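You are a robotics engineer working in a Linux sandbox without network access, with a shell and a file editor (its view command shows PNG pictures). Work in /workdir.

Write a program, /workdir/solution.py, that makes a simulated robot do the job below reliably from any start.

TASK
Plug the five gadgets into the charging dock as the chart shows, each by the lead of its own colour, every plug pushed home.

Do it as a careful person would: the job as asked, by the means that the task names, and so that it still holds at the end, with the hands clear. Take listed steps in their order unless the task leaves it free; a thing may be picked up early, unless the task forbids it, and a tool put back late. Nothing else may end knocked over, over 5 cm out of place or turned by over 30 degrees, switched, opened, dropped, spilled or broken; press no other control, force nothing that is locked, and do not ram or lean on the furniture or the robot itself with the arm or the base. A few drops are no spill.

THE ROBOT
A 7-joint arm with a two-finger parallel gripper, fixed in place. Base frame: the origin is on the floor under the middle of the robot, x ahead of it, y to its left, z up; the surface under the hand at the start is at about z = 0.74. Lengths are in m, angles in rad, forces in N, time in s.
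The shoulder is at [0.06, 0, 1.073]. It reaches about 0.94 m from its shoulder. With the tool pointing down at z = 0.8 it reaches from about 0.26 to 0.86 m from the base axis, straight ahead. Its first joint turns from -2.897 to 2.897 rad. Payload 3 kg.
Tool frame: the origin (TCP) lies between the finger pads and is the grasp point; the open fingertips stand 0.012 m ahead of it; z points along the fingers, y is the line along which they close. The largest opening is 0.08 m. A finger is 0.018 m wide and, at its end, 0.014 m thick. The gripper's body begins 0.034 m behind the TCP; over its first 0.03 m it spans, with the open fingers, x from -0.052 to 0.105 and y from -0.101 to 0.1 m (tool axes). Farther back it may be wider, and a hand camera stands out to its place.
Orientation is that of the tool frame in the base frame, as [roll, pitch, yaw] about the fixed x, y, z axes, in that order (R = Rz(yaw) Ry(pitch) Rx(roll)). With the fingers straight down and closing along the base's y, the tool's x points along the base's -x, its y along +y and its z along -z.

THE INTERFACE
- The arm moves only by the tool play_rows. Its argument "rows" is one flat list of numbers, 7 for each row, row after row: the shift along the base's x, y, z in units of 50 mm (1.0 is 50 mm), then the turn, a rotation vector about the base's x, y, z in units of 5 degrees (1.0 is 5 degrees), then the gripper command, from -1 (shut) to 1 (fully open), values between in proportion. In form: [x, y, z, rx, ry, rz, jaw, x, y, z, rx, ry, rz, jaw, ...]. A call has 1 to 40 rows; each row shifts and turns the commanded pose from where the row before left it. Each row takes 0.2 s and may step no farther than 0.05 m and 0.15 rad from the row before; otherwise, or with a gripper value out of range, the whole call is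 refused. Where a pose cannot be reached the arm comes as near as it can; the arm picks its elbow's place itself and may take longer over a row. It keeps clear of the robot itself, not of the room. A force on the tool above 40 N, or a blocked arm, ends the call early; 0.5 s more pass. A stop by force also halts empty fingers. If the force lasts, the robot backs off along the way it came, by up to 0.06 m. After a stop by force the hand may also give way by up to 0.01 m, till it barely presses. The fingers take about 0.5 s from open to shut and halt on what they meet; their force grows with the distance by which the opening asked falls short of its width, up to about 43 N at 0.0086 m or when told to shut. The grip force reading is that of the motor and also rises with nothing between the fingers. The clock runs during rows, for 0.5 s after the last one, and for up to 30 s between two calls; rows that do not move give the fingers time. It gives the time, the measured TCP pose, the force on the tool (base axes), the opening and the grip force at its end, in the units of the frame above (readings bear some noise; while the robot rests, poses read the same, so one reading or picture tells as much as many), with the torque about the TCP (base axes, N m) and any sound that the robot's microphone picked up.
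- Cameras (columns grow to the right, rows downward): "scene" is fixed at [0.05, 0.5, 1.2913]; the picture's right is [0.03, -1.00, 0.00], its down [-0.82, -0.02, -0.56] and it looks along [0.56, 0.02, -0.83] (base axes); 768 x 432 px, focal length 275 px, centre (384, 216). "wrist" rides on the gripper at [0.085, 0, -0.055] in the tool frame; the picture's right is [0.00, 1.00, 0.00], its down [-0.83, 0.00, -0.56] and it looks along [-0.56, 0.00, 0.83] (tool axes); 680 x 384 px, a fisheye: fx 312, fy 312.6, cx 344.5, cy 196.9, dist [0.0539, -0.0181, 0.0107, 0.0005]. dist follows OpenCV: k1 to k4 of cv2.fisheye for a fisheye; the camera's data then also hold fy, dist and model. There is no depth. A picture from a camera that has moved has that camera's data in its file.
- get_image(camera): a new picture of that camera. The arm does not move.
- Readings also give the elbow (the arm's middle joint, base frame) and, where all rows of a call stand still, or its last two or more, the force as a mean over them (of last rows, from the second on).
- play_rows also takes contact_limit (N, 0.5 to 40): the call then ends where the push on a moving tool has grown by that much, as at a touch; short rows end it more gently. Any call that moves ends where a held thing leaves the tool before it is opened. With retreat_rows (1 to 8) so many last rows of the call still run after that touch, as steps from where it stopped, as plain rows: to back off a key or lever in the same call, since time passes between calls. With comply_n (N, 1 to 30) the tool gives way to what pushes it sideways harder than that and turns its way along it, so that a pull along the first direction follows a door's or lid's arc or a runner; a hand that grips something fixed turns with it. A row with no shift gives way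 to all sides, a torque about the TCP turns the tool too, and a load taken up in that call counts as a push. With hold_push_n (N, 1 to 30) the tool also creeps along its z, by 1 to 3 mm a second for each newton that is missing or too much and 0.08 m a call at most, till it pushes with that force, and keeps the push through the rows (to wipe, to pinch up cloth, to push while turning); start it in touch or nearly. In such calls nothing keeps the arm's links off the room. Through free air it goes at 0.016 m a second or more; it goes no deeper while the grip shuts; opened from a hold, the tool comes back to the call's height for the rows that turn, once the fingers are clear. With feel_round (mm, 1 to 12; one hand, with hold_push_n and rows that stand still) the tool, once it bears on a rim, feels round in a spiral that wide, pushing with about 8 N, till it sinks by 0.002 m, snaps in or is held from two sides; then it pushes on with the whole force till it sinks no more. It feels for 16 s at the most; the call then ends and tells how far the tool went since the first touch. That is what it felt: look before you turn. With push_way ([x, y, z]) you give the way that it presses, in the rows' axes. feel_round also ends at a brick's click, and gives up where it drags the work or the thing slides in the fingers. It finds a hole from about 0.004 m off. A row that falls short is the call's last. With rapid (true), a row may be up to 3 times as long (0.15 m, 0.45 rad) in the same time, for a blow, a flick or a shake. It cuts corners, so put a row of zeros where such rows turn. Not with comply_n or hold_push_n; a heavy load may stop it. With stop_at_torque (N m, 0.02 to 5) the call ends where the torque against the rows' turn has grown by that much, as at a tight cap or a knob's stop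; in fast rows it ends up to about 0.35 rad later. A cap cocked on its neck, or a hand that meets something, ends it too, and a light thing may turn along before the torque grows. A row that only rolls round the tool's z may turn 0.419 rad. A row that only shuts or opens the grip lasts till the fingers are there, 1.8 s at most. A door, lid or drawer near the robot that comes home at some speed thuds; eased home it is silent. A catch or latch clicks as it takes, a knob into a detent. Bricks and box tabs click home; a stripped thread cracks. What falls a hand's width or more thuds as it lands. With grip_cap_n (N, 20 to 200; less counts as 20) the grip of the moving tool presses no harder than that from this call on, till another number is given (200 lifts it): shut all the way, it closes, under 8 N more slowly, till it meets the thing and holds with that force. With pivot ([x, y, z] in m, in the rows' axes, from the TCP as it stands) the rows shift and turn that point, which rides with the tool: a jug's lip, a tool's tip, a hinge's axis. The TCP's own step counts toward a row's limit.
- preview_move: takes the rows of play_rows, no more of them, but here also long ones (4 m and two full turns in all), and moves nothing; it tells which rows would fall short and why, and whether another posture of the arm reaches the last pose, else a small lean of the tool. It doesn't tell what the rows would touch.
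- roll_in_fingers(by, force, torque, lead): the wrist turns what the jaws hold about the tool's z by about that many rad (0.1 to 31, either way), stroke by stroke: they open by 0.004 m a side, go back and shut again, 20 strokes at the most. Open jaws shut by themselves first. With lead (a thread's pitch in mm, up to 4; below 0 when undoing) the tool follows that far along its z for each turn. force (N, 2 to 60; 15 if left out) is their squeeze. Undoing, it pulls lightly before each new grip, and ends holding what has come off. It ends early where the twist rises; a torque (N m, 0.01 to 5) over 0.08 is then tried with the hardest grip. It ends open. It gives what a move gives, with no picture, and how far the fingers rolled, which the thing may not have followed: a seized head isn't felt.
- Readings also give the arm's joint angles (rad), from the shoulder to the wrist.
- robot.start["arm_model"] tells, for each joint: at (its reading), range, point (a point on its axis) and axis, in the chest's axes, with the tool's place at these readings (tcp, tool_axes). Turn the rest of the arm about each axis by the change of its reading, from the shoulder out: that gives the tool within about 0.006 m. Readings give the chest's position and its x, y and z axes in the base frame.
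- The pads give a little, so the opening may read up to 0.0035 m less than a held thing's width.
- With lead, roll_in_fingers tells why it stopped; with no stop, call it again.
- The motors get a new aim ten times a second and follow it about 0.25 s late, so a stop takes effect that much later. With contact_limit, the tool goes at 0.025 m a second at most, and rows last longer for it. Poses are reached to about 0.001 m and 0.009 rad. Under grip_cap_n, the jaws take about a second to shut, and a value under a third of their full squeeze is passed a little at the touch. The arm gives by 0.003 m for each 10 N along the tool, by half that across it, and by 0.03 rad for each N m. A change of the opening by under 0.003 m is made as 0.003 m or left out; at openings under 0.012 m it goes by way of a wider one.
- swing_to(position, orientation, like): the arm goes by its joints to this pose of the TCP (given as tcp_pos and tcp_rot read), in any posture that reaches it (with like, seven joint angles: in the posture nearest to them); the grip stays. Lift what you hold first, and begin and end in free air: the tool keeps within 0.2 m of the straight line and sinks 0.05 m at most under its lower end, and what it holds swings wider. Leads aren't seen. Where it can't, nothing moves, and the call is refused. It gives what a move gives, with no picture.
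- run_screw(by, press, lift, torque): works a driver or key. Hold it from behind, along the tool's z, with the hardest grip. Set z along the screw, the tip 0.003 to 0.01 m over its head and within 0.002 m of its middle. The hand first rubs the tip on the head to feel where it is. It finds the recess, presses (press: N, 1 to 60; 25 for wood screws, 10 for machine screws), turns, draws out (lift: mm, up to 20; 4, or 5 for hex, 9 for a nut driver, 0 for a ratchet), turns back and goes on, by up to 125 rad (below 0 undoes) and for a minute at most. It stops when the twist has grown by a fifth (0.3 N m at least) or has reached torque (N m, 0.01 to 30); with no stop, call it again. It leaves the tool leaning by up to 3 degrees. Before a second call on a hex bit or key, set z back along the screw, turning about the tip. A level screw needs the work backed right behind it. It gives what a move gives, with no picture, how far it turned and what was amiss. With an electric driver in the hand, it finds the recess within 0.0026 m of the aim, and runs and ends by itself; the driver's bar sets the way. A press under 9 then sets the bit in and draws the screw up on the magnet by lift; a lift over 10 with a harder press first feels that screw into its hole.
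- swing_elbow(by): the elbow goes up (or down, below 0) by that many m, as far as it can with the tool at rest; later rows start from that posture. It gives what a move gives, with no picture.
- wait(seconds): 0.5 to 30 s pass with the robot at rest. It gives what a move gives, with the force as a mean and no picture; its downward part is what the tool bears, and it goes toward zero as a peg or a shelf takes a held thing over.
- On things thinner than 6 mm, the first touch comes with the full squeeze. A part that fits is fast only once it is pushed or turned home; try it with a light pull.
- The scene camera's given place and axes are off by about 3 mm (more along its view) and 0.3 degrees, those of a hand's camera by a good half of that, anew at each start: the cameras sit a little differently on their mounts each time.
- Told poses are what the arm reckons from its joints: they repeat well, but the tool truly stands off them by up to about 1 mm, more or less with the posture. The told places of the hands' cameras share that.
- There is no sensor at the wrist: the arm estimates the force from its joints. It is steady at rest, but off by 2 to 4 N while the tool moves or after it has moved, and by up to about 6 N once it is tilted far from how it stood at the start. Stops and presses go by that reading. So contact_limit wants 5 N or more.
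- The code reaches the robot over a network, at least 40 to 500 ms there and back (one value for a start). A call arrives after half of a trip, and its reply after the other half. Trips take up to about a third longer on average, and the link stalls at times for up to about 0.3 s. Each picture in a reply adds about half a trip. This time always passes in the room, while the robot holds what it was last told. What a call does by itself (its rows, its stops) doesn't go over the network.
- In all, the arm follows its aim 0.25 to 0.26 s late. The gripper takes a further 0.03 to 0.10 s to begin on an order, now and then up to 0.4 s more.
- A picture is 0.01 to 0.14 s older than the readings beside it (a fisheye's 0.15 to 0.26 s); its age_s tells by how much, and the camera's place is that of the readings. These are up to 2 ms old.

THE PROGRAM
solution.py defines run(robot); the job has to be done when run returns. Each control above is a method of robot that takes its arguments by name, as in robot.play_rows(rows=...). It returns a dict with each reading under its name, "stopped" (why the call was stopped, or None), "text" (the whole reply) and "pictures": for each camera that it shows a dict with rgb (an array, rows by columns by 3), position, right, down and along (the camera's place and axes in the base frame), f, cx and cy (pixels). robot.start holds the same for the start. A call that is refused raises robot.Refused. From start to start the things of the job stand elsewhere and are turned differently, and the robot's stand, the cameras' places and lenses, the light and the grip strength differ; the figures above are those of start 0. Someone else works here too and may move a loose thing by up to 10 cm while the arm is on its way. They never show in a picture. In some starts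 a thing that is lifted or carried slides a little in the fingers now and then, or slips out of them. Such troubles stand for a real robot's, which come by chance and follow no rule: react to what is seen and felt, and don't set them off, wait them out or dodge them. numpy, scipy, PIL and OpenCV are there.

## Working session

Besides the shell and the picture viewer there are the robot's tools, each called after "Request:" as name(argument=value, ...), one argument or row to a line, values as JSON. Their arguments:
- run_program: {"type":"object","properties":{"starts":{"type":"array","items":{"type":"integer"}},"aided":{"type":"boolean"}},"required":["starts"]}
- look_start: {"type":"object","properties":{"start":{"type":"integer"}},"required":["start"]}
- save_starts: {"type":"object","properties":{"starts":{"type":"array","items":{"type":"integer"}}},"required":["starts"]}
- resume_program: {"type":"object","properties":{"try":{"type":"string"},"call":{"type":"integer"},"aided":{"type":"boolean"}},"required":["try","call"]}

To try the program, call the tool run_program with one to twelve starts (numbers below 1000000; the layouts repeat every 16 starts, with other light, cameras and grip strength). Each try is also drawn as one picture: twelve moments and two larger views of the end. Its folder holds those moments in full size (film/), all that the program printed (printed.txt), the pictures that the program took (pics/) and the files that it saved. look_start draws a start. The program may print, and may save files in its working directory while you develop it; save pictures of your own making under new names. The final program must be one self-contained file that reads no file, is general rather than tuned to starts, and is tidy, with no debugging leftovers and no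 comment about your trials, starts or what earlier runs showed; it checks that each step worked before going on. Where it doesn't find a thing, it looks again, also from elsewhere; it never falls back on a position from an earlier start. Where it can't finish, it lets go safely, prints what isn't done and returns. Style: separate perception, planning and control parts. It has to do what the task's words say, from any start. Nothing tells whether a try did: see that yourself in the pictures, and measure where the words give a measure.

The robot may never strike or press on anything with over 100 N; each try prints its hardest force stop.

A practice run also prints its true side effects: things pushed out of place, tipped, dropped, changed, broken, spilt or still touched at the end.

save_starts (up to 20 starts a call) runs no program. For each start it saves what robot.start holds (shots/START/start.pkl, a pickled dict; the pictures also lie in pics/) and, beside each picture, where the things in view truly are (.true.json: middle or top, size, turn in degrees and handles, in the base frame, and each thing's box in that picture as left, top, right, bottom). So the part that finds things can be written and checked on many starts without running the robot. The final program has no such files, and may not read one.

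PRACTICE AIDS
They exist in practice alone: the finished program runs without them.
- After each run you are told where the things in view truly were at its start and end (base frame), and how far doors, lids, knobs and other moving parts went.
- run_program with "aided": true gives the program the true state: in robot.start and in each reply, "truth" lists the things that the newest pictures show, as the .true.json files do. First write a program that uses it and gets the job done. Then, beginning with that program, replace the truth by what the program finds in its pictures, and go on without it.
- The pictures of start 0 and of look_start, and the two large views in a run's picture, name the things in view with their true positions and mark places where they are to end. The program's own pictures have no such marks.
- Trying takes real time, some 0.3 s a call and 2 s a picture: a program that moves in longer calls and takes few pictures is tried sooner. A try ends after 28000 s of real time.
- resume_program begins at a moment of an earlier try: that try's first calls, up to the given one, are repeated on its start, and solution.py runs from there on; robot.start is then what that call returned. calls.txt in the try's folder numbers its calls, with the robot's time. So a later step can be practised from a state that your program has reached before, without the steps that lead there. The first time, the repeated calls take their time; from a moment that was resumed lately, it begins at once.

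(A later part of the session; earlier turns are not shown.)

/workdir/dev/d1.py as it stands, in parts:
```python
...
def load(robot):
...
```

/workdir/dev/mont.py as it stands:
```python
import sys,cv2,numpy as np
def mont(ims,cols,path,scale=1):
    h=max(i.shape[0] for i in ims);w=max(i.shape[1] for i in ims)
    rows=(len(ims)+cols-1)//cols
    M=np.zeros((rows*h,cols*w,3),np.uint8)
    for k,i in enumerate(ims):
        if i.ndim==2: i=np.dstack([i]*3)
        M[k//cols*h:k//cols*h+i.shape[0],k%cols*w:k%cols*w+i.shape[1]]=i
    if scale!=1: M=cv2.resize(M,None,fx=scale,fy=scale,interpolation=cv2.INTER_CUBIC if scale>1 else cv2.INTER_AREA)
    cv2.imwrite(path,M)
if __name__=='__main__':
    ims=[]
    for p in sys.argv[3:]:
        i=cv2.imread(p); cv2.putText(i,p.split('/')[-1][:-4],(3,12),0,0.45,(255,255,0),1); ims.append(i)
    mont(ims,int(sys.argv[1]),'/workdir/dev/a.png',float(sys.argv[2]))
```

```bash
cd /workdir; for s in 17 23; do echo == $s; cat runs/043_start$s/log.txt | cut -c1-220 | grep -v -e ' push ' -e ' tap ' | head -120; done; ls runs/043_start17
```

```text
== 17
[4 t8 p1] dock [0.4 0.5 0.8] 0.76
[20 t30 p5] survey 20 {'green': 1, 'red': 2, 'blue': 3, 'yellow': 4, 'pink': 5} {'red': [-155.9, 78.7, 113.5], 'green': [-78.1, 78.9, 93.1], 'blue': [-0.1, 78.9, 108.0], 'pink': [77.9, 79.0, 105.7], 'yellow': [155.9, 79.
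[26 t41 p7] next green W [ 112.9 -150.7    4.3] hd-93 p-0 m0.05
[32 t58 p9] over W [ 112.8 -150.     4.3] hd-93 p0 m0.04 45.96 25.3mm
[35 t64 p9] down -0.2mm 45.89 25.3mm
[36 t65 p9] shut W a=44.1 yaw=0.3 hold[-6.7 -0.   8.5] tip[16.8  0.1 32.7] m0.00 15.1mm 38.70
[38 t66 p10]    truth hold~ [ 1.   0.7 15.5] site [ 111.4 -150.7    5. ] tilt 90 yaw 50.00 lean 45.89 foot [0.74, 0.749]
[38 t66 p10] along -0.7mm
[38 t66 p10] grip W a=44.1 yaw=0.3 hold[-6.6  0.4  8.7] tip[16.9  0.6 32.9] m0.00
[40 t73 p10] touch -1.9mm
[43 t77 p10] stroked [ 1.  -1.1 13. ]
[44 t78 p10] stroked [ 2.1 -0.5 12.9]
[45 t79 p10] stroked [ 2.2 -0.2  9.5]
[54 t90 p11]    truth hold~ [-3.   1.  15.7] site [  98.7 -169.1   26. ] tilt 51 yaw -45.00 lean 23.78 foot [0.748, 0.784]
[54 t90 p11] expected W a=26.0 yaw=0.3 hold[-7.5  0.4  9.3] tip[ 7.3  0.6 39.6] m0.00
[54 t90 p11] pivoted W a=27.9 yaw=0.3 hold[-7.9  0.2  7.4] tip[ 7.9  0.4 37.2] m0.00 15.1mm [-0.2 -0.6 -1.5]
[57 t102 p11] hanging [  -7.6 -194.   417.6]
[58 t102 p12]    truth hold~ [-3.5  0.9 16.1] site [  -8.7 -190.6  403. ] tilt 25 yaw 44.00 lean -2.69 foot [1.12, 1.165]
[59 t108 p12] laid
[60 t108 p13]    truth hold~ [-3.2 -0.2 16.6] site [-67.9  -0.5 229. ] tilt 0 yaw 44.00 lean -27.67 foot [0.946, 0.992]
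[63 t115 p14]    truth hold~ [-3.3  0.2 16.3] site [-67.9  -0.5  99. ] tilt 0 yaw 44.00 lean -27.62 foot [0.816, 0.862]
[63 t115 p14] hover -0.1mm 0.95 [ 1.5  0.5 -0.4  2.2 -0.4  0.   0.9]
[65 t119 p14] touch 0.1mm 0.20
[65 t119 p14] grip W a=28.1 yaw=0.3 hold[-7.8  0.2  7.4] tip[ 8.1  0.4 37.2] m0.00 hole [-0.2  0.4  0.2]
[74 t130 p14] home 11.5mm 22.00 True
[77 t134 p14] after
[85 t143 p17] next green s [  -1.7 -114.1    4. ] hd-2 p0 m0.08
[91 t154 p19] over s [  -3.3 -113.9    6.6] hd8 p-13 m0.01 24.62 21.5mm
[94 t162 p19] down -0.2mm 24.69 21.5mm
[95 t163 p19] shut s a=52.2 yaw=-0.0 hold[-6.9  0.   8.1] tip[15.  -0.  25.1] m0.00 11.5mm 39.00
[97 t164 p20]    truth hold~ [ 0.3 -0.7 12.1] site [  -4.  -113.5    8. ] tilt 69 yaw 53.00 lean 24.69 foot [0.738, 0.759]
[97 t164 p20] along 0.3mm
[97 t164 p20] grip s a=52.2 yaw=-0.0 hold[-6.9  0.4  8.2] tip[15.1  0.4 25.2] m0.00
[99 t203 p20] wall 2.3mm [-1.3  1.3 -1.1]
[100 t203 p21]    truth hold~ [-0.6  0.5 10.9] site [-30.3 -52.1  31. ] tilt 67 yaw -135.00 lean 22.80 foot [0.759, 0.782]
[102 t217 p21] walled [-6.1 -3.7 -1.1] None
[103 t217 p22]    truth hold~ [-2.5  0.3 11.8] site [-30.3 -47.8  44. ] tilt 44 yaw -135.00 lean 15.30 foot [0.767, 0.8]
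[113 t291 p23]    truth hold~ [-3.   0.1 11.3] site [-44.3 -90.3  23. ] tilt 53 yaw -43.00 lean 23.89 foot [0.748, 0.777]
[113 t291 p23] expected s a=26.0 yaw=-0.0 hold[-8.1  0.4  9.2] tip[ 4.1  0.4 34.1] m0.00
[113 t291 p23] pivoted s a=35.0 yaw=-0.0 hold[-8.   0.4  7.3] tip[ 7.9  0.4 30. ] m0.00 11.5mm [-0.2 -0.5 -1.6]
[116 t307 p24]    truth hold~ [-2.9 -0.4 11.9] site [-75.8  76.5 154. ] tilt 5 yaw 45.00 lean -34.89 foot [0.874, 0.913]
[116 t307 p24] hover -0.2mm 0.87 [ 1.6  0.6 -0.5  2.   0.   0.   0.5]
[118 t310 p24] touch -0.9mm -0.60
[118 t310 p24] grip s a=35.0 yaw=-0.0 hold[-7.8  0.4  7.2] tip[ 8.1  0.4 30. ] m0.00 hole [-0.3  0.9 -0.7]
[127 t322 p24] home 6.5mm 15.70 True
[130 t326 p24] after
[139 t337 p27] next blue W [ -86.6 -164.8    4.3] hd101 p-0 m0.05
[145 t352 p29] over W [ -85.5 -164.7    4.3] hd101 p0 m0.05 46.00 25.3mm
[148 t358 p29] down -0.1mm 46.12 25.3mm
[149 t360 p29] shut W a=43.9 yaw=0.2 hold[-5.2 -0.  10.1] tip[18.2  0.1 34.4] m0.00 14.9mm 39.20
[151 t360 p30]    truth hold~ [ 3.2 -0.4 17.8] site [ -83.  -164.6    5. ] tilt 90 yaw 51.00 lean 46.12 foot [0.74, 0.749]
[151 t360 p30] along 1.5mm
[151 t360 p30] grip W a=43.9 yaw=0.2 hold[-5.   0.2 10.2] tip[18.3  0.3 34.6] m0.00
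[153 t367 p30] touch -1.8mm
[156 t371 p30] stroked [-2.5 -2.1 12.2]
[157 t373 p30] stroked [-2.8 -1.7 12.1]
[158 t374 p30] stroked [-1.7 -2.4 11.3]
[167 t385 p31]    truth hold~ [-0.2  0.9 18. ] site [-136.8 -154.9   26. ] tilt 53 yaw 150.00 lean 23.61 foot [0.748, 0.783]
[167 t385 p31] expected W a=26.0 yaw=0.2 hold[-5.9  0.2 10.9] tip[ 8.9  0.3 41.2] m0.00
[167 t385 p31] pivoted W a=27.2 yaw=0.2 hold[-6.1  0.5  9.2] tip[ 9.3  0.7 39.2] m0.00 15.1mm [-0.3 -0.7 -1.7]
[170 t398 p31] hanging [  60.7 -192.2  419.5]
[171 t398 p32]    truth hold~ [-2.4 -1.6 18.3] site [  63.4 -189.   401. ] tilt 27 yaw 45.00 lean -1.78 foot [1.119, 1.163]
[172 t403 p32] laid
[173 t403 p33]    truth hold~ [-2.1 -0.5 18.3] site [  2.1   0.3 227. ] tilt 2 yaw 45.00 lean -26.81 foot [0.944, 0.99]
[176 t410 p34]    truth hold~ [-2.4 -1.8 18.5] site [ 3.5  0.3 97. ] tilt 2 yaw 45.00 lean -26.81 foot [0.814, 0.86]
[176 t410 p34] hover -0.1mm 0.95 [ 1.3  0.5 -0.3  2.3 -0.4 -0.   0.7]
[178 t414 p34] touch 0.2mm 0.60
[178 t414 p34] grip W a=27.3 yaw=0.2 hold[-6.   0.5  9.2] tip[ 9.5  0.7 39.2] m0.00 hole [-0.2  0.3  0.2]
[187 t425 p34] home 11.0mm 19.30 True
[190 t429 p34] after
[198 t439 p37] next blue sE [ 54.1 -97.7   5.9] hd21 p-0 m0.10
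[204 t450 p39] over sE [ 55.4 -98.1   9. ] hd17 p-15 m0.05 11.92 21.5mm
[207 t457 p39] down -0.9mm 24.92 21.5mm
[208 t458 p39] shut sE a=49.6 yaw=-0.1 hold[-5.6  0.   6.4] tip[15.5 -0.  24.4] m0.00 7.1mm 38.90
[210 t459 p40]    truth hold~ [ 1.7 -0.9 10.3] site [ 57.5 -97.1  11. ] tilt 69 yaw 152.00 lean 24.92 foot [0.738, 0.763]
[210 t459 p40] along 1.5mm
[210 t459 p40] grip sE a=49.6 yaw=-0.1 hold[-5.   0.3  6.9] tip[16.2  0.3 24.9] m0.00
[210 t459 p40] SETBACK there is no room to turn the plug
[211 t459 p41]    truth hold~ [ 1.6 -0.8 10.5] site [ 57.5 -97.1  11. ] tilt 69 yaw 152.00 lean 24.84 foot [0.738, 0.763]
[212 t459 p42]    truth hold~ [ 1.6 -0.8 10.5] site [ 57.5 -97.1  11. ] tilt 69 yaw 152.00 lean 24.84 foot [0.738, 0.763]
== 23
[4 t10 p1] dock [0.5 0.5 0.8] 0.84
[20 t31 p5] survey 20 {'green': 1, 'red': 2, 'blue': 3, 'yellow': 4, 'pink': 5} {'red': [-156.0, 78.9, 113.0], 'green': [-78.0, 78.7, 93.0], 'blue': [0.0, 78.9, 107.7], 'pink': [78.0, 78.8, 105.6], 'yellow': [155.9, 78.8
[26 t42 p7] next green W [ 100.1 -134.7    4.3] hd-117 p-0 m0.05
[32 t59 p9] over W [  99.6 -133.7    4.3] hd-118 p0 m0.05 45.93 25.3mm
[35 t66 p9] down 0.5mm 45.89 25.3mm
[36 t67 p9] shut W a=44.1 yaw=0.1 hold[-6.3 -0.   9.8] tip[17.2  0.  34. ] m0.00 15.2mm 30.10
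[38 t68 p10]    truth hold~ [ 0.6  0.  15.8] site [  99.2 -134.3    5.1] tilt 90 yaw 20.00 lean 45.89 foot [0.74, 0.749]
[38 t68 p10] along 0.5mm
[38 t68 p10] grip W a=44.1 yaw=0.1 hold[-6.2  0.8  9.9] tip[17.3  0.9 34.1] m0.00
[40 t75 p10] touch -1.3mm
[43 t79 p10] stroked [-1.2 -0.3 11.8]
[45 t81 p10] stroked [-1.  -2.7 11. ]
[47 t83 p10] stroked [-1.5  0.1 10.8]
[56 t94 p11]    truth hold~ [-4.5  0.5 16.7] site [ 100.6 -155.5   27.1] tilt 47 yaw -60.00 lean 24.01 foot [0.748, 0.786]
[56 t94 p11] expected W a=26.0 yaw=0.1 hold[-7.1  0.8 10.5] tip[ 7.7  0.9 40.9] m0.00
[56 t94 p11] pivoted W a=23.3 yaw=0.1 hold[-8.   0.5  8. ] tip[ 5.4  0.5 39. ] m0.00 15.2mm [-0.2 -0.5 -1.3]
[60 t108 p11] hanging [  -7.5 -193.5  418.8]
[61 t108 p12]    truth hold~ [-3.5 -1.  17.6] site [  -7.5 -190.4  401.1] tilt 25 yaw 44.00 lean 1.60 foot [1.119, 1.164]
[62 t113 p12] laid
[63 t113 p13]    truth hold~ [-2.7 -0.3 17.4] site [-67.2  -0.9 227.1] tilt 0 yaw 45.00 lean -23.32 foot [0.944, 0.99]
[66 t120 p14]    truth hold~ [-3.7 -1.1 17.3] site [-66.5  -0.2  97.1] tilt 0 yaw 45.00 lean -23.32 foot [0.814, 0.86]
[66 t120 p14] hover -0.1mm 0.95 [ 0.9  0.5 -0.   2.1 -0.3  0.1  0.4]
[68 t123 p14] touch -0.4mm 2.00
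[68 t123 p14] grip W a=23.6 yaw=0.1 hold[-7.8  0.5  7.9] tip[ 5.7  0.5 38.8] m0.00 hole [ 0.1  0.3 -0.3]
[77 t134 p14] home 11.5mm 20.10 True
[80 t138 p14] after
[88 t147 p17] next green s [  -3.5 -113.9    4. ] hd18 p-0 m0.07
[94 t158 p19] over s [  -1.5 -114.4    6.4] hd8 p-12 m0.03 11.85 21.5mm
[97 t165 p19] down 0.1mm 25.10 21.5mm
[98 t166 p19] shut s a=52.7 yaw=0.2 hold[-6.9 -0.   9.1] tip[15.2  0.1 26. ] m0.00 11.7mm 29.20
[100 t168 p20]    truth hold~ [ 0.6  0.3 12.9] site [  -2.  -114.     8.1] tilt 69 yaw 53.00 lean 25.10 foot [0.738, 0.759]
[100 t168 p20] along 1.0mm
[100 t168 p20] grip s a=52.7 yaw=0.2 hold[-6.6  0.6  9.4] tip[15.4  0.7 26.2] m0.00
[102 t242 p20] wall 1.1mm [ 0.1 -0.7 -0.4]
[103 t242 p21]    truth hold~ [ 0.5 -0.7 12.2] site [ -1.4 -52.5  32.1] tilt 66 yaw -135.00 lean 22.29 foot [0.76, 0.783]
[105 t286 p21] walled [-2.6 -2.9 -1. ] None
[106 t286 p22]    truth hold~ [-2.3 -0.2 13.3] site [ -2.1 -47.5  43.1] tilt 40 yaw -135.00 lean 15.81 foot [0.765, 0.8]
[115 t372 p23]    truth hold~ [-2.2  0.4 13.2] site [  5.8 -93.5  24.1] tilt 49 yaw 151.00 lean 24.29 foot [0.748, 0.779]
[115 t372 p23] expected s a=26.0 yaw=0.2 hold[-7.9  0.6 10.4] tip[ 4.3  0.7 35.3] m0.00
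[115 t372 p23] pivoted s a=33.2 yaw=0.2 hold[-8.5  0.8  8.6] tip[ 6.7  0.9 31.8] m0.00 11.7mm [-0.1 -0.3 -0.8]
[118 t388 p24]    truth hold~ [-1.3  0.  13.3] site [-77.9  74.7 153.1] tilt 9 yaw 46.00 lean -33.52 foot [0.874, 0.913]
[118 t388 p24] hover -0.1mm 0.87 [ 1.3  0.6 -0.3  1.9  0.5  0.1 -0.2]
[120 t391 p24] touch -1.0mm 1.60
[120 t391 p24] grip s a=33.5 yaw=0.2 hold[-8.2  0.8  8.4] tip[ 7.1  0.9 31.6] m0.00 hole [-0.2  1.  -0.8]
[130 t404 p24] home 6.4mm 18.40 True
[133 t408 p24] after
[142 t419 p27] next pink W [-206.2 -101.5    4.3] hd101 p-0 m0.06
[148 t436 p29] over W [-205.6 -101.3    4.3] hd101 p0 m0.04 45.70 25.3mm
[151 t443 p29] down -0.2mm 45.78 25.3mm
[152 t444 p29] shut W a=44.2 yaw=-0.1 hold[-5.   0.  10.1] tip[18.5 -0.  34.2] m0.00 15.2mm 30.40
[154 t445 p30]    truth hold~ [ 3.3  0.4 17.5] site [-203.5 -100.9    5.1] tilt 90 yaw 104.00 lean 45.78 foot [0.74, 0.749]
[154 t445 p30] along 1.5mm
[154 t445 p30] grip W a=44.2 yaw=-0.1 hold[-4.9  0.7 10.2] tip[18.6  0.7 34.3] m0.00
[156 t452 p30] touch -0.7mm
[159 t456 p30] stroked [-1.   0.2 12.2]
[160 t457 p30] stroked [-2.1 -0.2 10.3]
[162 t459 p30] stroked [-0.1 -1.7 12.2]
[171 t470 p31]    truth hold~ [-1.3  1.  18.4] site [-238.1 -134.2   26.1] tilt 51 yaw 150.00 lean 24.01 foot [0.748, 0.784]
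[171 t470 p31] expected W a=26.0 yaw=-0.1 hold[-5.8  0.7 10.8] tip[ 9.   0.7 41.1] m0.00
[171 t470 p31] pivoted W a=27.5 yaw=-0.1 hold[-6.6  0.8  9. ] tip[ 8.9  0.8 39. ] m0.00 15.2mm [-0.  -0.2 -0.6]
[174 t483 p31] hanging [ 128.8 -192.8  419.3]
[175 t483 p32]    truth hold~ [-0.5 -0.2 17.9] site [ 129.  -193.7  402.1] tilt 25 yaw 46.00 lean -2.46 foot [1.119, 1.165]
[176 t488 p32] laid
[177 t488 p33]    truth hold~ [-0.4 -0.6 18.4] site [ 70.   -3.6 227.1] tilt 0 yaw 45.00 lean -27.50 foot [0.945, 0.99]
[180 t495 p34]    truth hold~ [-1.  -1.1 17.1] site [70.  -3.6 98.1] tilt 0 yaw 45.00 lean -27.39 foot [0.815, 0.86]
[180 t495 p34] hover -0.0mm 0.95 [ 0.7  0.5  0.1  2.2  0.5 -0.  -0.5]
[182 t498 p34] touch -0.4mm 1.40
[182 t498 p34] grip W a=27.6 yaw=-0.1 hold[-6.5  0.8  8.9] tip[ 9.2  0.8 38.8] m0.00 hole [ 0.2  0.4 -0.3]
[191 t509 p34] home 11.6mm 18.80 True
[194 t513 p34] after
[202 t522 p37] next pink s [ 130.9 -100.4    4. ] hd19 p-0 m0.11
[208 t532 p39] over s [ 131.2 -100.4    5.1] hd18 p-5 m0.09 12.11 21.5mm
[211 t539 p39] down -0.4mm 12.20 21.5mm
[212 t541 p39] shut sE a=72.4 yaw=-0.0 hold[-7.9  0.   6. ] tip[18.6 -0.  14.4] m0.00 7.5mm 29.90
[214 t541 p40]    truth hold~ [ 1.2 -0.3  6.8] site [ 131.6 -100.3    9.1] tilt 78 yaw 152.00 lean 12.20 foot [0.739, 0.759]
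[214 t541 p40] along 0.9mm
[214 t541 p40] grip sE a=72.4 yaw=-0.0 hold[-6.9  0.6  6.3] tip[19.6  0.6 14.7] m0.00
[216 t562 p40] wall 0.3mm [-3.4  0.9 -2.8]
[217 t562 p41]    truth hold~ [0.9 0.3 6.4] site [ 69.3 -53.8  31.1] tilt 69 yaw -45.00 lean 2.69 foot [0.758, 0.783]
[219 t566 p41] walled [-2.8  2.3 -3.4] None
[220 t566 p42]    truth hold~ [ 0.8 -0.3  6.3] site [ 69.3 -46.7  50.1] tilt 82 yaw -45.00 lean 15.81 foot [0.781, 0.799]
[226 t580 p42] SETBACK nothing was touched
[227 t580 p43]    truth hold~ [ 1.5 -0.2  6.3] site [ 66.6 -91.9  13.1] tilt 90 yaw -120.00 lean 23.89 foot [0.746, 0.759]
[228 t580 p44]    truth hold~ [0.7 0.3 5.9] site [ 65.9 -92.7  13.1] tilt 90 yaw -120.00 lean 23.89 foot [0.746, 0.759]
cal.pkl
calls.txt
film
film.png
log.txt
pics
printed.txt
solution.py
state131.pkl
state191.pkl
state20.pkl
state218.pkl
state219.pkl
state78.pkl
```

```bash
cd /workdir; sed -n 88,112p runs/043_start17/calls.txt | cut -c1-330; for s in 18 19 29 31; do ls runs/043_start$s | tr '\n' ' '; echo; tail -3 runs/043_start$s/log.txt | cut -c1-200; done
```

```text
88 151.5 s get_image
89 153.1 s play_rows
90 154.0 s play_rows
91 154.2 s get_image
92 158.1 s play_rows
93 159.6 s play_rows
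94 161.5 s play_rows
95 163.0 s play_rows
96 163.9 s play_rows
97 164.1 s get_image
98 182.7 s play_rows
99 203.1 s play_rows
100 203.6 s get_image
101 209.8 s play_rows
102 216.8 s play_rows
103 218.3 s get_image
104 230.5 s play_rows
105 273.5 s play_rows
106 281.8 s play_rows
107 283.8 s play_rows
108 284.7 s play_rows
109 287.0 s play_rows
110 289.1 s play_rows
111 290.0 s play_rows
112 290.9 s play_rows
cal.pkl log.txt pics printed.txt solution.py state21.pkl state82.pkl 
[101 t176 p20]    truth hold~ [ 0.5  0.  13.8] site [  52.5 -102.2    8.9] tilt 73 yaw 158.00 lean 25.32 foot [0.738, 0.759]
[101 t176 p20] along 0.9mm
[101 t176 p20] grip r a=55.2 yaw=0.1 hold[-6.2 -0.3  8.2] tip[19.1 -0.3 25.8] m0.00
cal.pkl log.txt pics printed.txt solution.py state20.pkl state79.pkl 
[75 t151 p16] home 11.7mm 17.30 True
[78 t155 p16] after
[86 t164 p19] next green s [  -8.5 -126.5    3.9] hd57 p-0 m0.08
cal.pkl log.txt pics printed.txt solution.py state20.pkl state83.pkl 
[82 t145 p14] after
[90 t154 p17] next red r [  13.8 -104.9    5. ] hd25 p-0 m0.14
[96 t170 p19] over r [  15.8 -105.4    7.4] hd15 p-12 m0.06 11.85 18.0mm
cal.pkl log.txt pics printed.txt solution.py state21.pkl state80.pkl 
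[102 t177 p21]    truth hold~ [ 0.4 -0.3 12.9] site [ 20.5 -51.6  30. ] tilt 68 yaw 180.00 lean 24.41 foot [0.759, 0.781]
[104 t198 p21] walled [-4.5 -1.9  0.4] None
[105 t198 p22]    truth hold~ [-2.1 -0.4 13.6] site [ 20.5 -46.6  43. ] tilt 40 yaw -179.00 lean 15.58 foot [0.766, 0.8]
```

```bash
cd /workdir; grep -v -e ' push ' -e ' tap ' runs/043_start26/log.txt | cut -c1-330 | tail -32; python3 - <<'E'
import pickle
s=pickle.load(open('shots/0/start.pkl','rb'))
import numpy as np
np.set_printoptions(precision=3,suppress=True)
m=s['arm_model']
for k in m: print(k,np.array(m[k]) if k!='about' and not isinstance(m[k],str) else m[k])
E
```

```text
[143 t337 p30] expected s a=26.0 yaw=-0.1 hold[-7.5  0.3 10. ] tip[ 4.7  0.2 34.9] m0.00
[143 t337 p30] pivoted s a=36.9 yaw=-0.1 hold[-7.4  0.4  8.9] tip[ 9.2  0.3 31.1] m0.00 11.5mm [-0.1 -0.1 -0.5]
[146 t352 p31]    truth hold~ [ 0.3  0.4 13.4] site [ 77.9  75.9 165. ] tilt 8 yaw -134.00 lean -37.01 foot [0.886, 0.925]
[146 t352 p31] hover -0.0mm 0.88 [ 0.8  0.4  0.2  2.2  1.1 -0.2 -1. ]
[148 t356 p31] touch -0.5mm 0.60
[148 t356 p31] grip s a=37.0 yaw=-0.1 hold[-7.3  0.4  8.8] tip[ 9.4  0.3 31. ] m0.00 hole [-0.1  0.8 -0.4]
[156 t366 p31] home 6.4mm 21.70 True
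[159 t370 p31] after
[168 t382 p34] next blue W [-178.4 -180.7    4.4] hd76 p0 m0.05
[174 t396 p36] over W [-178.4 -180.4    4.3] hd77 p0 m0.04 45.91 25.3mm
[177 t403 p36] down -0.1mm 45.89 25.3mm
[178 t404 p36] shut W a=44.1 yaw=-0.1 hold[-5.5  0.   9.6] tip[17.9 -0.  33.9] m0.00 15.2mm 30.70
[180 t405 p37]    truth hold~ [ 2.9  0.4 17.3] site [-176.3 -181.8    5. ] tilt 90 yaw 44.00 lean 45.89 foot [0.74, 0.749]
[180 t405 p37] along 1.3mm
[180 t405 p37] grip W a=44.1 yaw=-0.1 hold[-5.1  0.1 10.1] tip[18.4  0.1 34.3] m0.00
[182 t412 p37] touch -0.3mm
[185 t416 p37] stroked [-3.1 -0.4 10.4]
[187 t418 p37] stroked [-1.8 -0.6 13.9]
[188 t419 p37] stroked [-1.  -2.5 10.6]
[197 t430 p38]    truth hold~ [-2.6  1.  18.4] site [-160.  -166.9   26. ] tilt 51 yaw 120.00 lean 24.01 foot [0.748, 0.784]
[197 t430 p38] expected W a=26.0 yaw=-0.1 hold[-6.   0.1 10.7] tip[ 8.8  0.1 41. ] m0.00
[197 t430 p38] pivoted W a=28.4 yaw=-0.1 hold[-7.5  0.3  8.6] tip[ 8.6  0.3 38.3] m0.00 15.2mm [0.1 0.1 0.2]
[200 t442 p38] hanging [  30.3 -193.7  418.7]
[201 t442 p39]    truth hold~ [-1.7  0.5 18.3] site [  30.1 -190.6  400. ] tilt 24 yaw 46.00 lean -3.27 foot [1.118, 1.163]
[202 t447 p39] laid
[203 t447 p40]    truth hold~ [-0.7  0.1 18.2] site [  0.   -1.7 225. ] tilt 2 yaw 45.00 lean -28.59 foot [0.943, 0.988]
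[206 t454 p41]    truth hold~ [-0.8  0.4 17.4] site [ 0.  -1.7 96. ] tilt 2 yaw 45.00 lean -28.59 foot [0.813, 0.859]
[206 t454 p41] hover -0.4mm 0.80 [ 1.5  0.5 -0.7  2.3 -1.2 -0.2  1.4]
[208 t458 p41] touch -0.6mm -0.10
[208 t458 p41] grip W a=28.9 yaw=-0.1 hold[-7.   0.3  8.6] tip[ 9.3  0.3 38.1] m0.00 hole [-0.1  0.5 -0.4]
[219 t472 p41] home 11.9mm 22.00 True
[222 t476 p41] after
at [ 0.839 -0.034  0.011  2.236  0.     0.939  0.85 ]
range [[-2.862  2.862]
 [-1.728  1.728]
 [-2.862  2.862]
 [ 0.105  3.037]
 [-2.862  2.862]
 [-0.576  3.124]
 [-3.648  2.077]]
point [[ 0.06   0.     0.   ]
 [ 0.06   0.     0.   ]
 [ 0.053 -0.008  0.316]
 [ 0.107  0.054  0.319]
 [ 0.344  0.323  0.159]
 [ 0.344  0.323  0.159]
 [ 0.402  0.39   0.051]]
axis [[ 0.     0.     1.   ]
 [-0.744  0.668  0.   ]
 [-0.023 -0.025  0.999]
 [-0.751  0.66  -0.   ]
 [ 0.533  0.606 -0.59 ]
 [-0.751  0.66   0.   ]
 [ 0.     0.    -1.   ]]
slides [False False False False False False False]
tcp [ 0.402  0.39  -0.049]
tool_axes [[-1.  0.  0.]
 [ 0.  1.  0.]
 [ 0.  0. -1.]]
```

```bash
cd /workdir; for s in 20 24 25; do echo == $s; grep -e next -e SETBACK -e home -e JAM -e STOP -e ' over ' -e shut -e pivoted runs/043_start$s/log.txt | cut -c1-150; done; cat dev/lib.py | head -80
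```

```text
== 20
[26 t38 p7] next green W [ 116.3 -184.4    4.2] hd-74 p-0 m0.05
[32 t54 p9] over W [ 115.5 -183.8    4.3] hd-75 p0 m0.05 45.87 25.3mm
[36 t62 p9] shut W a=44.1 yaw=-0.1 hold[-6.9  0.   9.2] tip[16.6 -0.1 33.4] m0.00 15.1mm 30.30
[55 t86 p11] pivoted W a=24.8 yaw=-0.1 hold[-7.9  1.   7.8] tip[ 6.2  0.9 38.5] m0.00 15.1mm [-0.3 -0.8 -2.1]
[75 t124 p14] home 11.7mm 20.60 True
[86 t136 p17] next green s [  -4.9 -112.     4. ] hd-4 p0 m0.07
[92 t147 p19] over s [  -6.8 -111.9    6.5] hd7 p-13 m0.03 12.19 21.5mm
[96 t155 p19] shut s a=52.1 yaw=0.2 hold[-8.  -0.   8.2] tip[13.9  0.1 25.3] m0.00 11.6mm 30.30
[113 t265 p23] pivoted s a=34.9 yaw=0.2 hold[-9.   1.2  7.7] tip[ 6.8  1.3 30.5] m0.00 11.6mm [-0.1 -0.4 -1.1]
[128 t327 p24] JAM 5.0mm 29.50 [1.3 0.2]
[132 t333 p25] home 6.8mm 16.60 True
[144 t347 p28] next blue W [-206.2 -194.4    4.2] hd98 p-0 m0.05
[150 t363 p30] over W [-205.2 -193.6    4.3] hd99 p0 m0.05 45.74 25.3mm
[154 t371 p30] shut W a=44.1 yaw=0.0 hold[-4.4 -0.  11.2] tip[19.   0.  35.4] m0.00 15.5mm 30.10
[159 t376 p31] shut W a=44.1 yaw=0.0 hold[-6.2 -0.   9.4] tip[17.3  0.  33.7] m0.00 16.2mm 29.50
[159 t376 p31] SETBACK the plug is not square between the fingers
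[174 t405 p35] next yellow W [152.7 -96.7   4.3] hd-86 p-0 m0.10
[180 t419 p37] over W [151.4 -96.1   4.3] hd-86 p0 m0.06 46.15 25.3mm
[184 t427 p37] shut W a=43.8 yaw=-0.1 hold[-6.  0. 10.] tip[17.4 -0.1 34.4] m0.00 15.1mm 30.30
[203 t451 p39] pivoted W a=25.7 yaw=-0.1 hold[-6.9  0.9  9.1] tip[ 7.7  0.9 39.5] m0.00 15.1mm [-0.3 -0.6 -1.7]
[223 t489 p42] home 11.4mm 20.60 True
== 24
[26 t39 p7] next green W [ 100.7 -162.9    4.3] hd-86 p0 m0.06
[32 t56 p9] over W [  99.5 -162.1    4.3] hd-87 p0 m0.05 45.76 25.3mm
[36 t63 p9] shut W a=44.2 yaw=-0.1 hold[-5.1  0.  10.8] tip[18.5 -0.1 35. ] m0.00 15.0mm 33.80
[54 t86 p11] pivoted W a=23.5 yaw=-0.1 hold[-6.2 -1.1  9.5] tip[ 7.3 -1.2 40.5] m0.00 15.0mm [-0.3 -0.7 -1.8]
[74 t124 p14] home 11.8mm 20.10 True
[85 t137 p17] next green s [  -6.3 -112.     4. ] hd-3 p0 m0.07
[91 t147 p19] over s [  -7.8 -112.6    6.1] hd7 p-11 m0.03 11.89 21.5mm
[95 t155 p19] shut s a=54.4 yaw=0.1 hold[-6.9 -0.   8.8] tip[15.7  0.  25. ] m0.00 11.5mm 33.70
[113 t284 p23] pivoted s a=30.2 yaw=0.1 hold[-8.7 -1.   7.8] tip[ 5.2 -1.  31.8] m0.00 11.5mm [-0.2 -0.6 -1.6]
[127 t313 p24] home 6.5mm 22.00 True
[139 t327 p27] next yellow W [187.4 -18.4   4.2] hd-74 p-0 m0.09
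[145 t344 p29] over W [186.4 -17.9   4.3] hd-73 p0 m0.05 19.88 45.7mm
[149 t352 p29] shut W a=70.3 yaw=0.0 hold[-12.2  -0.    7.6] tip[19.5  0.  18.9] m0.00 15.2mm 33.60
[154 t357 p30] shut W a=70.2 yaw=0.0 hold[-7.5 -0.   8.5] tip[24.2  0.  19.9] m0.00 15.0mm 34.20
[169 t393 p33] SETBACK nothing was touched
[185 t417 p37] next yellow WE [  69.1 -161.     8. ] hd41 p0 m0.11
[191 t432 p39] over WE [  69.6 -161.6    8. ] hd40 p0 m0.06 25.08 25.3mm
[195 t440 p39] shut WE a=64.9 yaw=0.1 hold[-5.7 -0.   5.8] tip[24.8  0.  20.1] m0.00 8.3mm 34.20
[197 t441 p40] SETBACK the hand has no room at the socket
== 25
[27 t39 p7] next green W [  61.5 -167.2    4.3] hd-60 p0 m0.05
[33 t55 p9] over W [  59.9 -167.1    4.3] hd-60 p0 m0.05 45.95 25.3mm
[37 t62 p9] shut W a=44.1 yaw=0.0 hold[-5.6 -0.   9.9] tip[17.9  0.  34.2] m0.00 15.3mm 28.90
[57 t88 p11] pivoted W a=24.2 yaw=0.0 hold[-7.   0.7  7.9] tip[ 6.8  0.8 38.7] m0.00 15.3mm [-0.3 -0.8 -2.2]
[80 t127 p14] home 11.5mm 18.50 True
[91 t138 p17] next green sE [  12.4 -114.9    5.8] hd18 p-0 m0.15
[97 t148 p19] over sE [  13.9 -114.8    8.6] hd13 p-13 m0.06 11.68 21.5mm
[101 t156 p19] shut sE a=52.0 yaw=0.0 hold[-6.3 -0.   6.6] tip[15.6  0.  23.7] m0.00 7.5mm 28.40
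[118 t340 p23] pivoted sE a=47.3 yaw=0.0 hold[-5.7  0.9  6.3] tip[14.6  0.9 25.1] m0.00 7.2mm [-0.2 -0.4 -1.7]
[118 t340 p23] SETBACK there is no room to turn the plug
[134 t371 p27] next green sE [  55.2 -148.1    5.9] hd103 p-1 m0.09
[140 t382 p29] over sE [  56.8 -147.8    6.3] hd103 p-2 m0.10 46.11 21.5mm
[144 t389 p29] shut sE a=42.4 yaw=-0.2 hold[-3.6  0.   8.1] tip[15.1 -0.1 28.6] m0.00 7.2mm 29.50
[165 t414 p31] pivoted sE a=31.8 yaw=-0.2 hold[-4.5  1.1  7.3] tip[10.2  0.9 30.9] m0.00 7.2mm [-0.3 -0.8 -2. ]
[183 t434 p32] pivoted sE a=24.6 yaw=-0.2 hold[-5.2  1.3  6.3] tip[ 6.4  1.2 31.5] m0.00 7.2mm [-0.3 -0.6 -1.4]
[196 t466 p33] home 6.1mm 19.50 True
[207 t479 p36] next blue W [-214.5 -173.     4.2] hd112 p-1 m0.06
[213 t494 p38] over W [-213.5 -172.7    4.3] hd112 p0 m0.05 46.13 25.3mm
[217 t501 p38] shut W a=44.0 yaw=0.2 hold[-5.4 -0.   9.6] tip[18.   0.1 33.9] m0.00 15.3mm 29.20
[238 t526 p40] pivoted W a=22.6 yaw=0.2 hold[-7.4  1.   7.4] tip[ 5.5  1.1 38.6] m0.00 15.3mm [-0.2 -0.5 -1.4]
[259 t565 p43] home 11.6mm 18.40 True
import sys,glob,json,pickle,cv2,numpy as np,os
from mont import mont
np.set_printoptions(precision=4,suppress=True,linewidth=200)
_src=''.join(open(f).read() for f in sorted(glob.glob('/workdir/src/[a-y]_*.py')))
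open('/workdir/dev/_all.py','w').write(_src)
from _all import *
def loadv(path,lens=None):
    p=json.load(open(path[:-4]+'.json')); p['rgb']=cv2.imread(path)[...,::-1].copy(); return View(p,lens)
def pics(run,cam='wrist'): return sorted(glob.glob(glob.glob(f'/workdir/runs/{run}*')[0]+f'/pics/*_{cam}.png'),key=lambda p:int(p.split('/')[-1].split('_')[0]))
PAL={'red':(0,0,255),'green':(0,255,0),'blue':(255,60,0),'pink':(255,100,255),'yellow':(0,255,255)}
def colmap(v):
    o=np.repeat((v.light*60)[...,None],3,2)
    for k,c in PAL.items(): m=v.colour(k)[...,None]; o=o*(1-m)+m*np.array(c)
    return o.clip(0,255).astype(np.uint8)
def bright(v): return np.ascontiguousarray((v.rgb/v.lens.white*230).clip(0,255).astype(np.uint8)[...,::-1])
def draw(im,v,plug,col=(255,255,255),k=1):
    for part in plug.parts():
        h=cv2.convexHull((v.project(part)*k*16+(k-1)*8).astype(np.int32)); cv2.polylines(im,[h],True,col,1,cv2.LINE_AA,4)
def crop(v,plug,size=0.07,out=220,im=None,plugs=None):
    c=v.project(plug.centre); s=size/2*v.focal[0]/np.linalg.norm(plug.centre-v.place); k=out/2/s
    M=np.array([[k,0,out/2-k*c[0]],[0,k,out/2-k*c[1]]]); o=cv2.warpAffine(bright(v) if im is None else im,M,(out,out),flags=cv2.INTER_CUBIC)
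    for pl in ([plug] if plugs is None else plugs):
      for part in pl.parts():
        h=cv2.convexHull(((v.project(part)*k+M[:,2])*16).astype(np.int32)); cv2.polylines(o,[h],True,(255,255,255),1,cv2.LINE_AA,4)
    return o
def name(s): return 'W' if s==WIDE else 'r' if s==SMALL_ROUND else 's'
def cal(r):
    o,y,m,w=pickle.load(open(glob.glob(f'/workdir/runs/{r}')[0]+'/cal.pkl','rb'))[:4]; return Site(o,y),Lens(m,w)
DOCKS={0:(0.473,0.501,-45),1:(0.367,0.535,-45),2:(0.402,0.57,-45),3:(0.474,0.571,-45),7:(0.508,0.465,-45),9:(0.508,0.536,-45),10:(0.367,0.466,-45),13:(0.472,0.361,-45),15:(0.638,-0.08,-90)}
def fake(k):
    x,y,a=DOCKS[k]; site=Site(np.array([x,y,0.7736]),np.radians(a))
    b=Bench(site,{c:Socket(site.at(d,0.079,h),SMALL_ROUND if c=='red' else SMALL_FLAT) for c,d,h in zip(COLOURS,[-.156,-.078,0,.078,.156],[.1126,.0926,.1078,.1057,.1197])})
    return b,Kinematics(pickle.load(open(f'/workdir/shots/{k}/start.pkl','rb')))
def fakegrip(shape,a,edge=False):
    ax=np.array([np.sin(np.radians(a)),0,np.cos(np.radians(a))]); y=np.array([0,-1.,0])
    return Plug(shape,np.array([-0.0068,0,0.0096])+HOLD_BEHIND*ax,np.column_stack([ax,y,np.cross(ax,y)]),edge)
import re
def rpics(run):
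    d=glob.glob(f'/workdir/runs/{run}*')[0]
    f=sorted(glob.glob(d+'/pics/*.png'),key=lambda p:int(p.split('/')[-1].split('_')[0]))
    return [None]+[p for p in f if int(p.split('/')[-1].split('_')[0])>0]
def state(run,k=-1):
    f=sorted(glob.glob(f'/workdir/runs/{run}*/state*.pkl'),key=lambda p:int(p.split('state')[-1][:-4]))
    st=pickle.load(open(f[k] if k<0 else [p for p in f if int(p.split('state')[-1][:-4])<=k][-1],'rb'))
    b=Bench(Site(st['origin'],st['yaw']),{c:Socket(p,SMALL_ROUND if r else SMALL_FLAT) for c,(p,r) in st['sockets'].items()},[Socket(p,WIDE if w else SMALL_ROUND if r else SMALL_FLAT) for p,w,r in st['seated']])
    kin=Kinematics.__new__(Kinematics); kin.__dict__.update(st['model'])
    return st,b,Lens(st['mount'],st['white']),kin
def toolpose(v,st):
    c0,c1=st['camera']; axes=v.told_axes.T@c1; return v.told_place-axes@c0,axes
def mkgrip(kind,a,hold):
    shape={'W':WIDE,'s':SMALL_FLAT,'r':SMALL_ROUND}[kind[0]]
    ax=np.array([np.sin(np.radians(a)),0,np.cos(np.radians(a))]); y=np.array([0,-1.,0])
    return Plug(shape,np.array(hold)/1000+HOLD_BEHIND*ax,np.column_stack([ax,y,np.cross(ax,y)]),kind.endswith('E'))
def events(run,what):
    col=None
    for l in open(glob.glob(f'/workdir/runs/{run}*')[0]+'/log.txt'):
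        if m:=re.search(r'next (\w+)',l): col=m[1]
        if m:=re.match(r'\[(\d+) t\d+ p(\d+)\] (%s) (\w+) a=([-\d.]+) yaw=\S+ hold\[(.*?)\]'%what,l):
            yield int(m[1]),int(m[2]),m[3],col,mkgrip(m[4],float(m[5]),[float(x) for x in m[6].split()])
```

```bash
cd /workdir; grep -n -B6 -A3 "robot's body" runs/043_start26/log.txt | cut -c1-420; python3 -c "
import pickle,json
s=pickle.load(open('shots/10/start.pkl','rb'))
print(s.keys()); print(s['text'][:1500])"; cat dev/t27.py
```

```text
4-[32 t60 p9] over W [  46.4 -174.9    4.3] hd-105 p0 m0.04 46.14 25.3mm
5-[35 t66 p9] down 0.3mm 46.18 25.3mm
6-[36 t68 p9] shut W a=43.7 yaw=0.1 hold[-6.8 -0.   8.9] tip[16.5  0.  33.3] m0.00 15.2mm 30.90
7-[38 t69 p10]    truth hold~ [ 0.7  0.3 15.8] site [  45.  -175.8    5. ] tilt 90 yaw 30.00 lean 46.30 foot [0.74, 0.749]
8-[38 t69 p10] along -0.6mm
9-[38 t69 p10] grip W a=43.7 yaw=0.1 hold[-6.8  0.3  9. ] tip[16.6  0.4 33.4] m0.00
10:[39 t74 p10] SHORT ["out of reach, approached as far as the arm can: row 12 (row 12: the arm would meet the robot's body; short by 0.005 m and 0.105 rad)"] [2.293, 0.684, -0.974, 2.452, 0.33, 0.686, 2.073]
11-[39 t74 p10] SETBACK the plug was held up on its way
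12-[40 t74 p11]    truth hold~ [ 0.9  0.2 16.6] site [   4.7 -153.8   34. ] tilt 15 yaw -59.00 lean -28.82 foot [0.751, 0.797]
13-[41 t74 p12]    truth hold~ [ 0.9  0.2 16.6] site [   4.7 -153.8   34. ] tilt 15 yaw -59.00 lean -28.82 foot [0.751, 0.797]
14:[42 t76 p12] SHORT ["out of reach, approached as far as the arm can: row 2 (row 2: the arm would meet the robot's body; short by 0.004 m and 0.0 rad)"] [2.295, 0.679, -0.979, 2.454, 0.328, 0.689, 2.073]
15-[55 t98 p14] next pink W [-186.   -90.3    4.3] hd87 p-0 m0.06
16-[61 t113 p16] over W [-185.6  -89.9    4.3] hd86 p0 m0.04 46.01 25.3mm
17-[64 t120 p16] down 0.5mm 46.01 25.3mm
dict_keys(['stopped', 'text', 'time', 'tcp_pos', 'tcp_rot', 'wrist_force', 'ft_torque', 'gripper_width', 'grasp_force', 'joint angles', 'elbow', 'chest position', 'chest axes', 'pictures', 'arm_model'])
time: 0.0
tcp_pos: [0.3704, 0.0773, 1.0685]
tcp_rot: [-3.141, 0.0, 3.142]
wrist_force: [0.0, 0.0, 0.0]
ft_torque: [0.0, 0.0, 0.0]
gripper_width: 0.0801
grasp_force: 0.0
joint angles: [0.878, -0.867, -0.565, 2.719, -0.447, 1.237, 0.644]
elbow: [-0.031, -0.179, 1.33]
chest position: [0.0001, -0.0, 1.073]
chest axes: [[1.0, -0.0002, 0.0], [0.0002, 1.0, 0.0], [0.0, 0.0, 1.0]]
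from lib import *
import _all,time
_all.note=lambda *a:None
b,k=fake(1); room=Room(b); s=b.site
g=wide_grip(20); print(hold_angle(g),g.axes,mkgrip('W',20,[0,0,0]).axes)
for lay in (1,3,13,15):
  b,k=fake(lay); room=Room(b); s=b.site
  for lean in (25,12,0):
    pl=lying(SMALL_FLAT,s.at(-0.03,-0.09,0),s.heading(50),s.table); gr=Grasp.of(pl,lean); grip=pl.seen_from(*gr.pose)
    t=time.time(); w=best_hold_angle(room,k,grip,b.sockets['green'],False); st=plan_wall_stroke(room,k,grip,gr.pose,w-hold_angle(grip))
    r=st and plan_route(room,k,gr.pose,(st[0][0]-0.008*s.back,st[0][1]),0.012,0.19,grip)
    print(lay,lean,hold_angle(grip),w,st and [(np.round(s.local(p[0])*1000),round(tool_lean(p[1]))) for p in st[::8]],r and s.local(r[0][0])[2],round(time.time()-t,1))
  g=wide_grip(20); pl=plan_laying(room,s.slot(1),0); print([k.solve(*upright_pose(g,pl+h*UP,s.heading(0))) for h in (0.38,0.26)])
```

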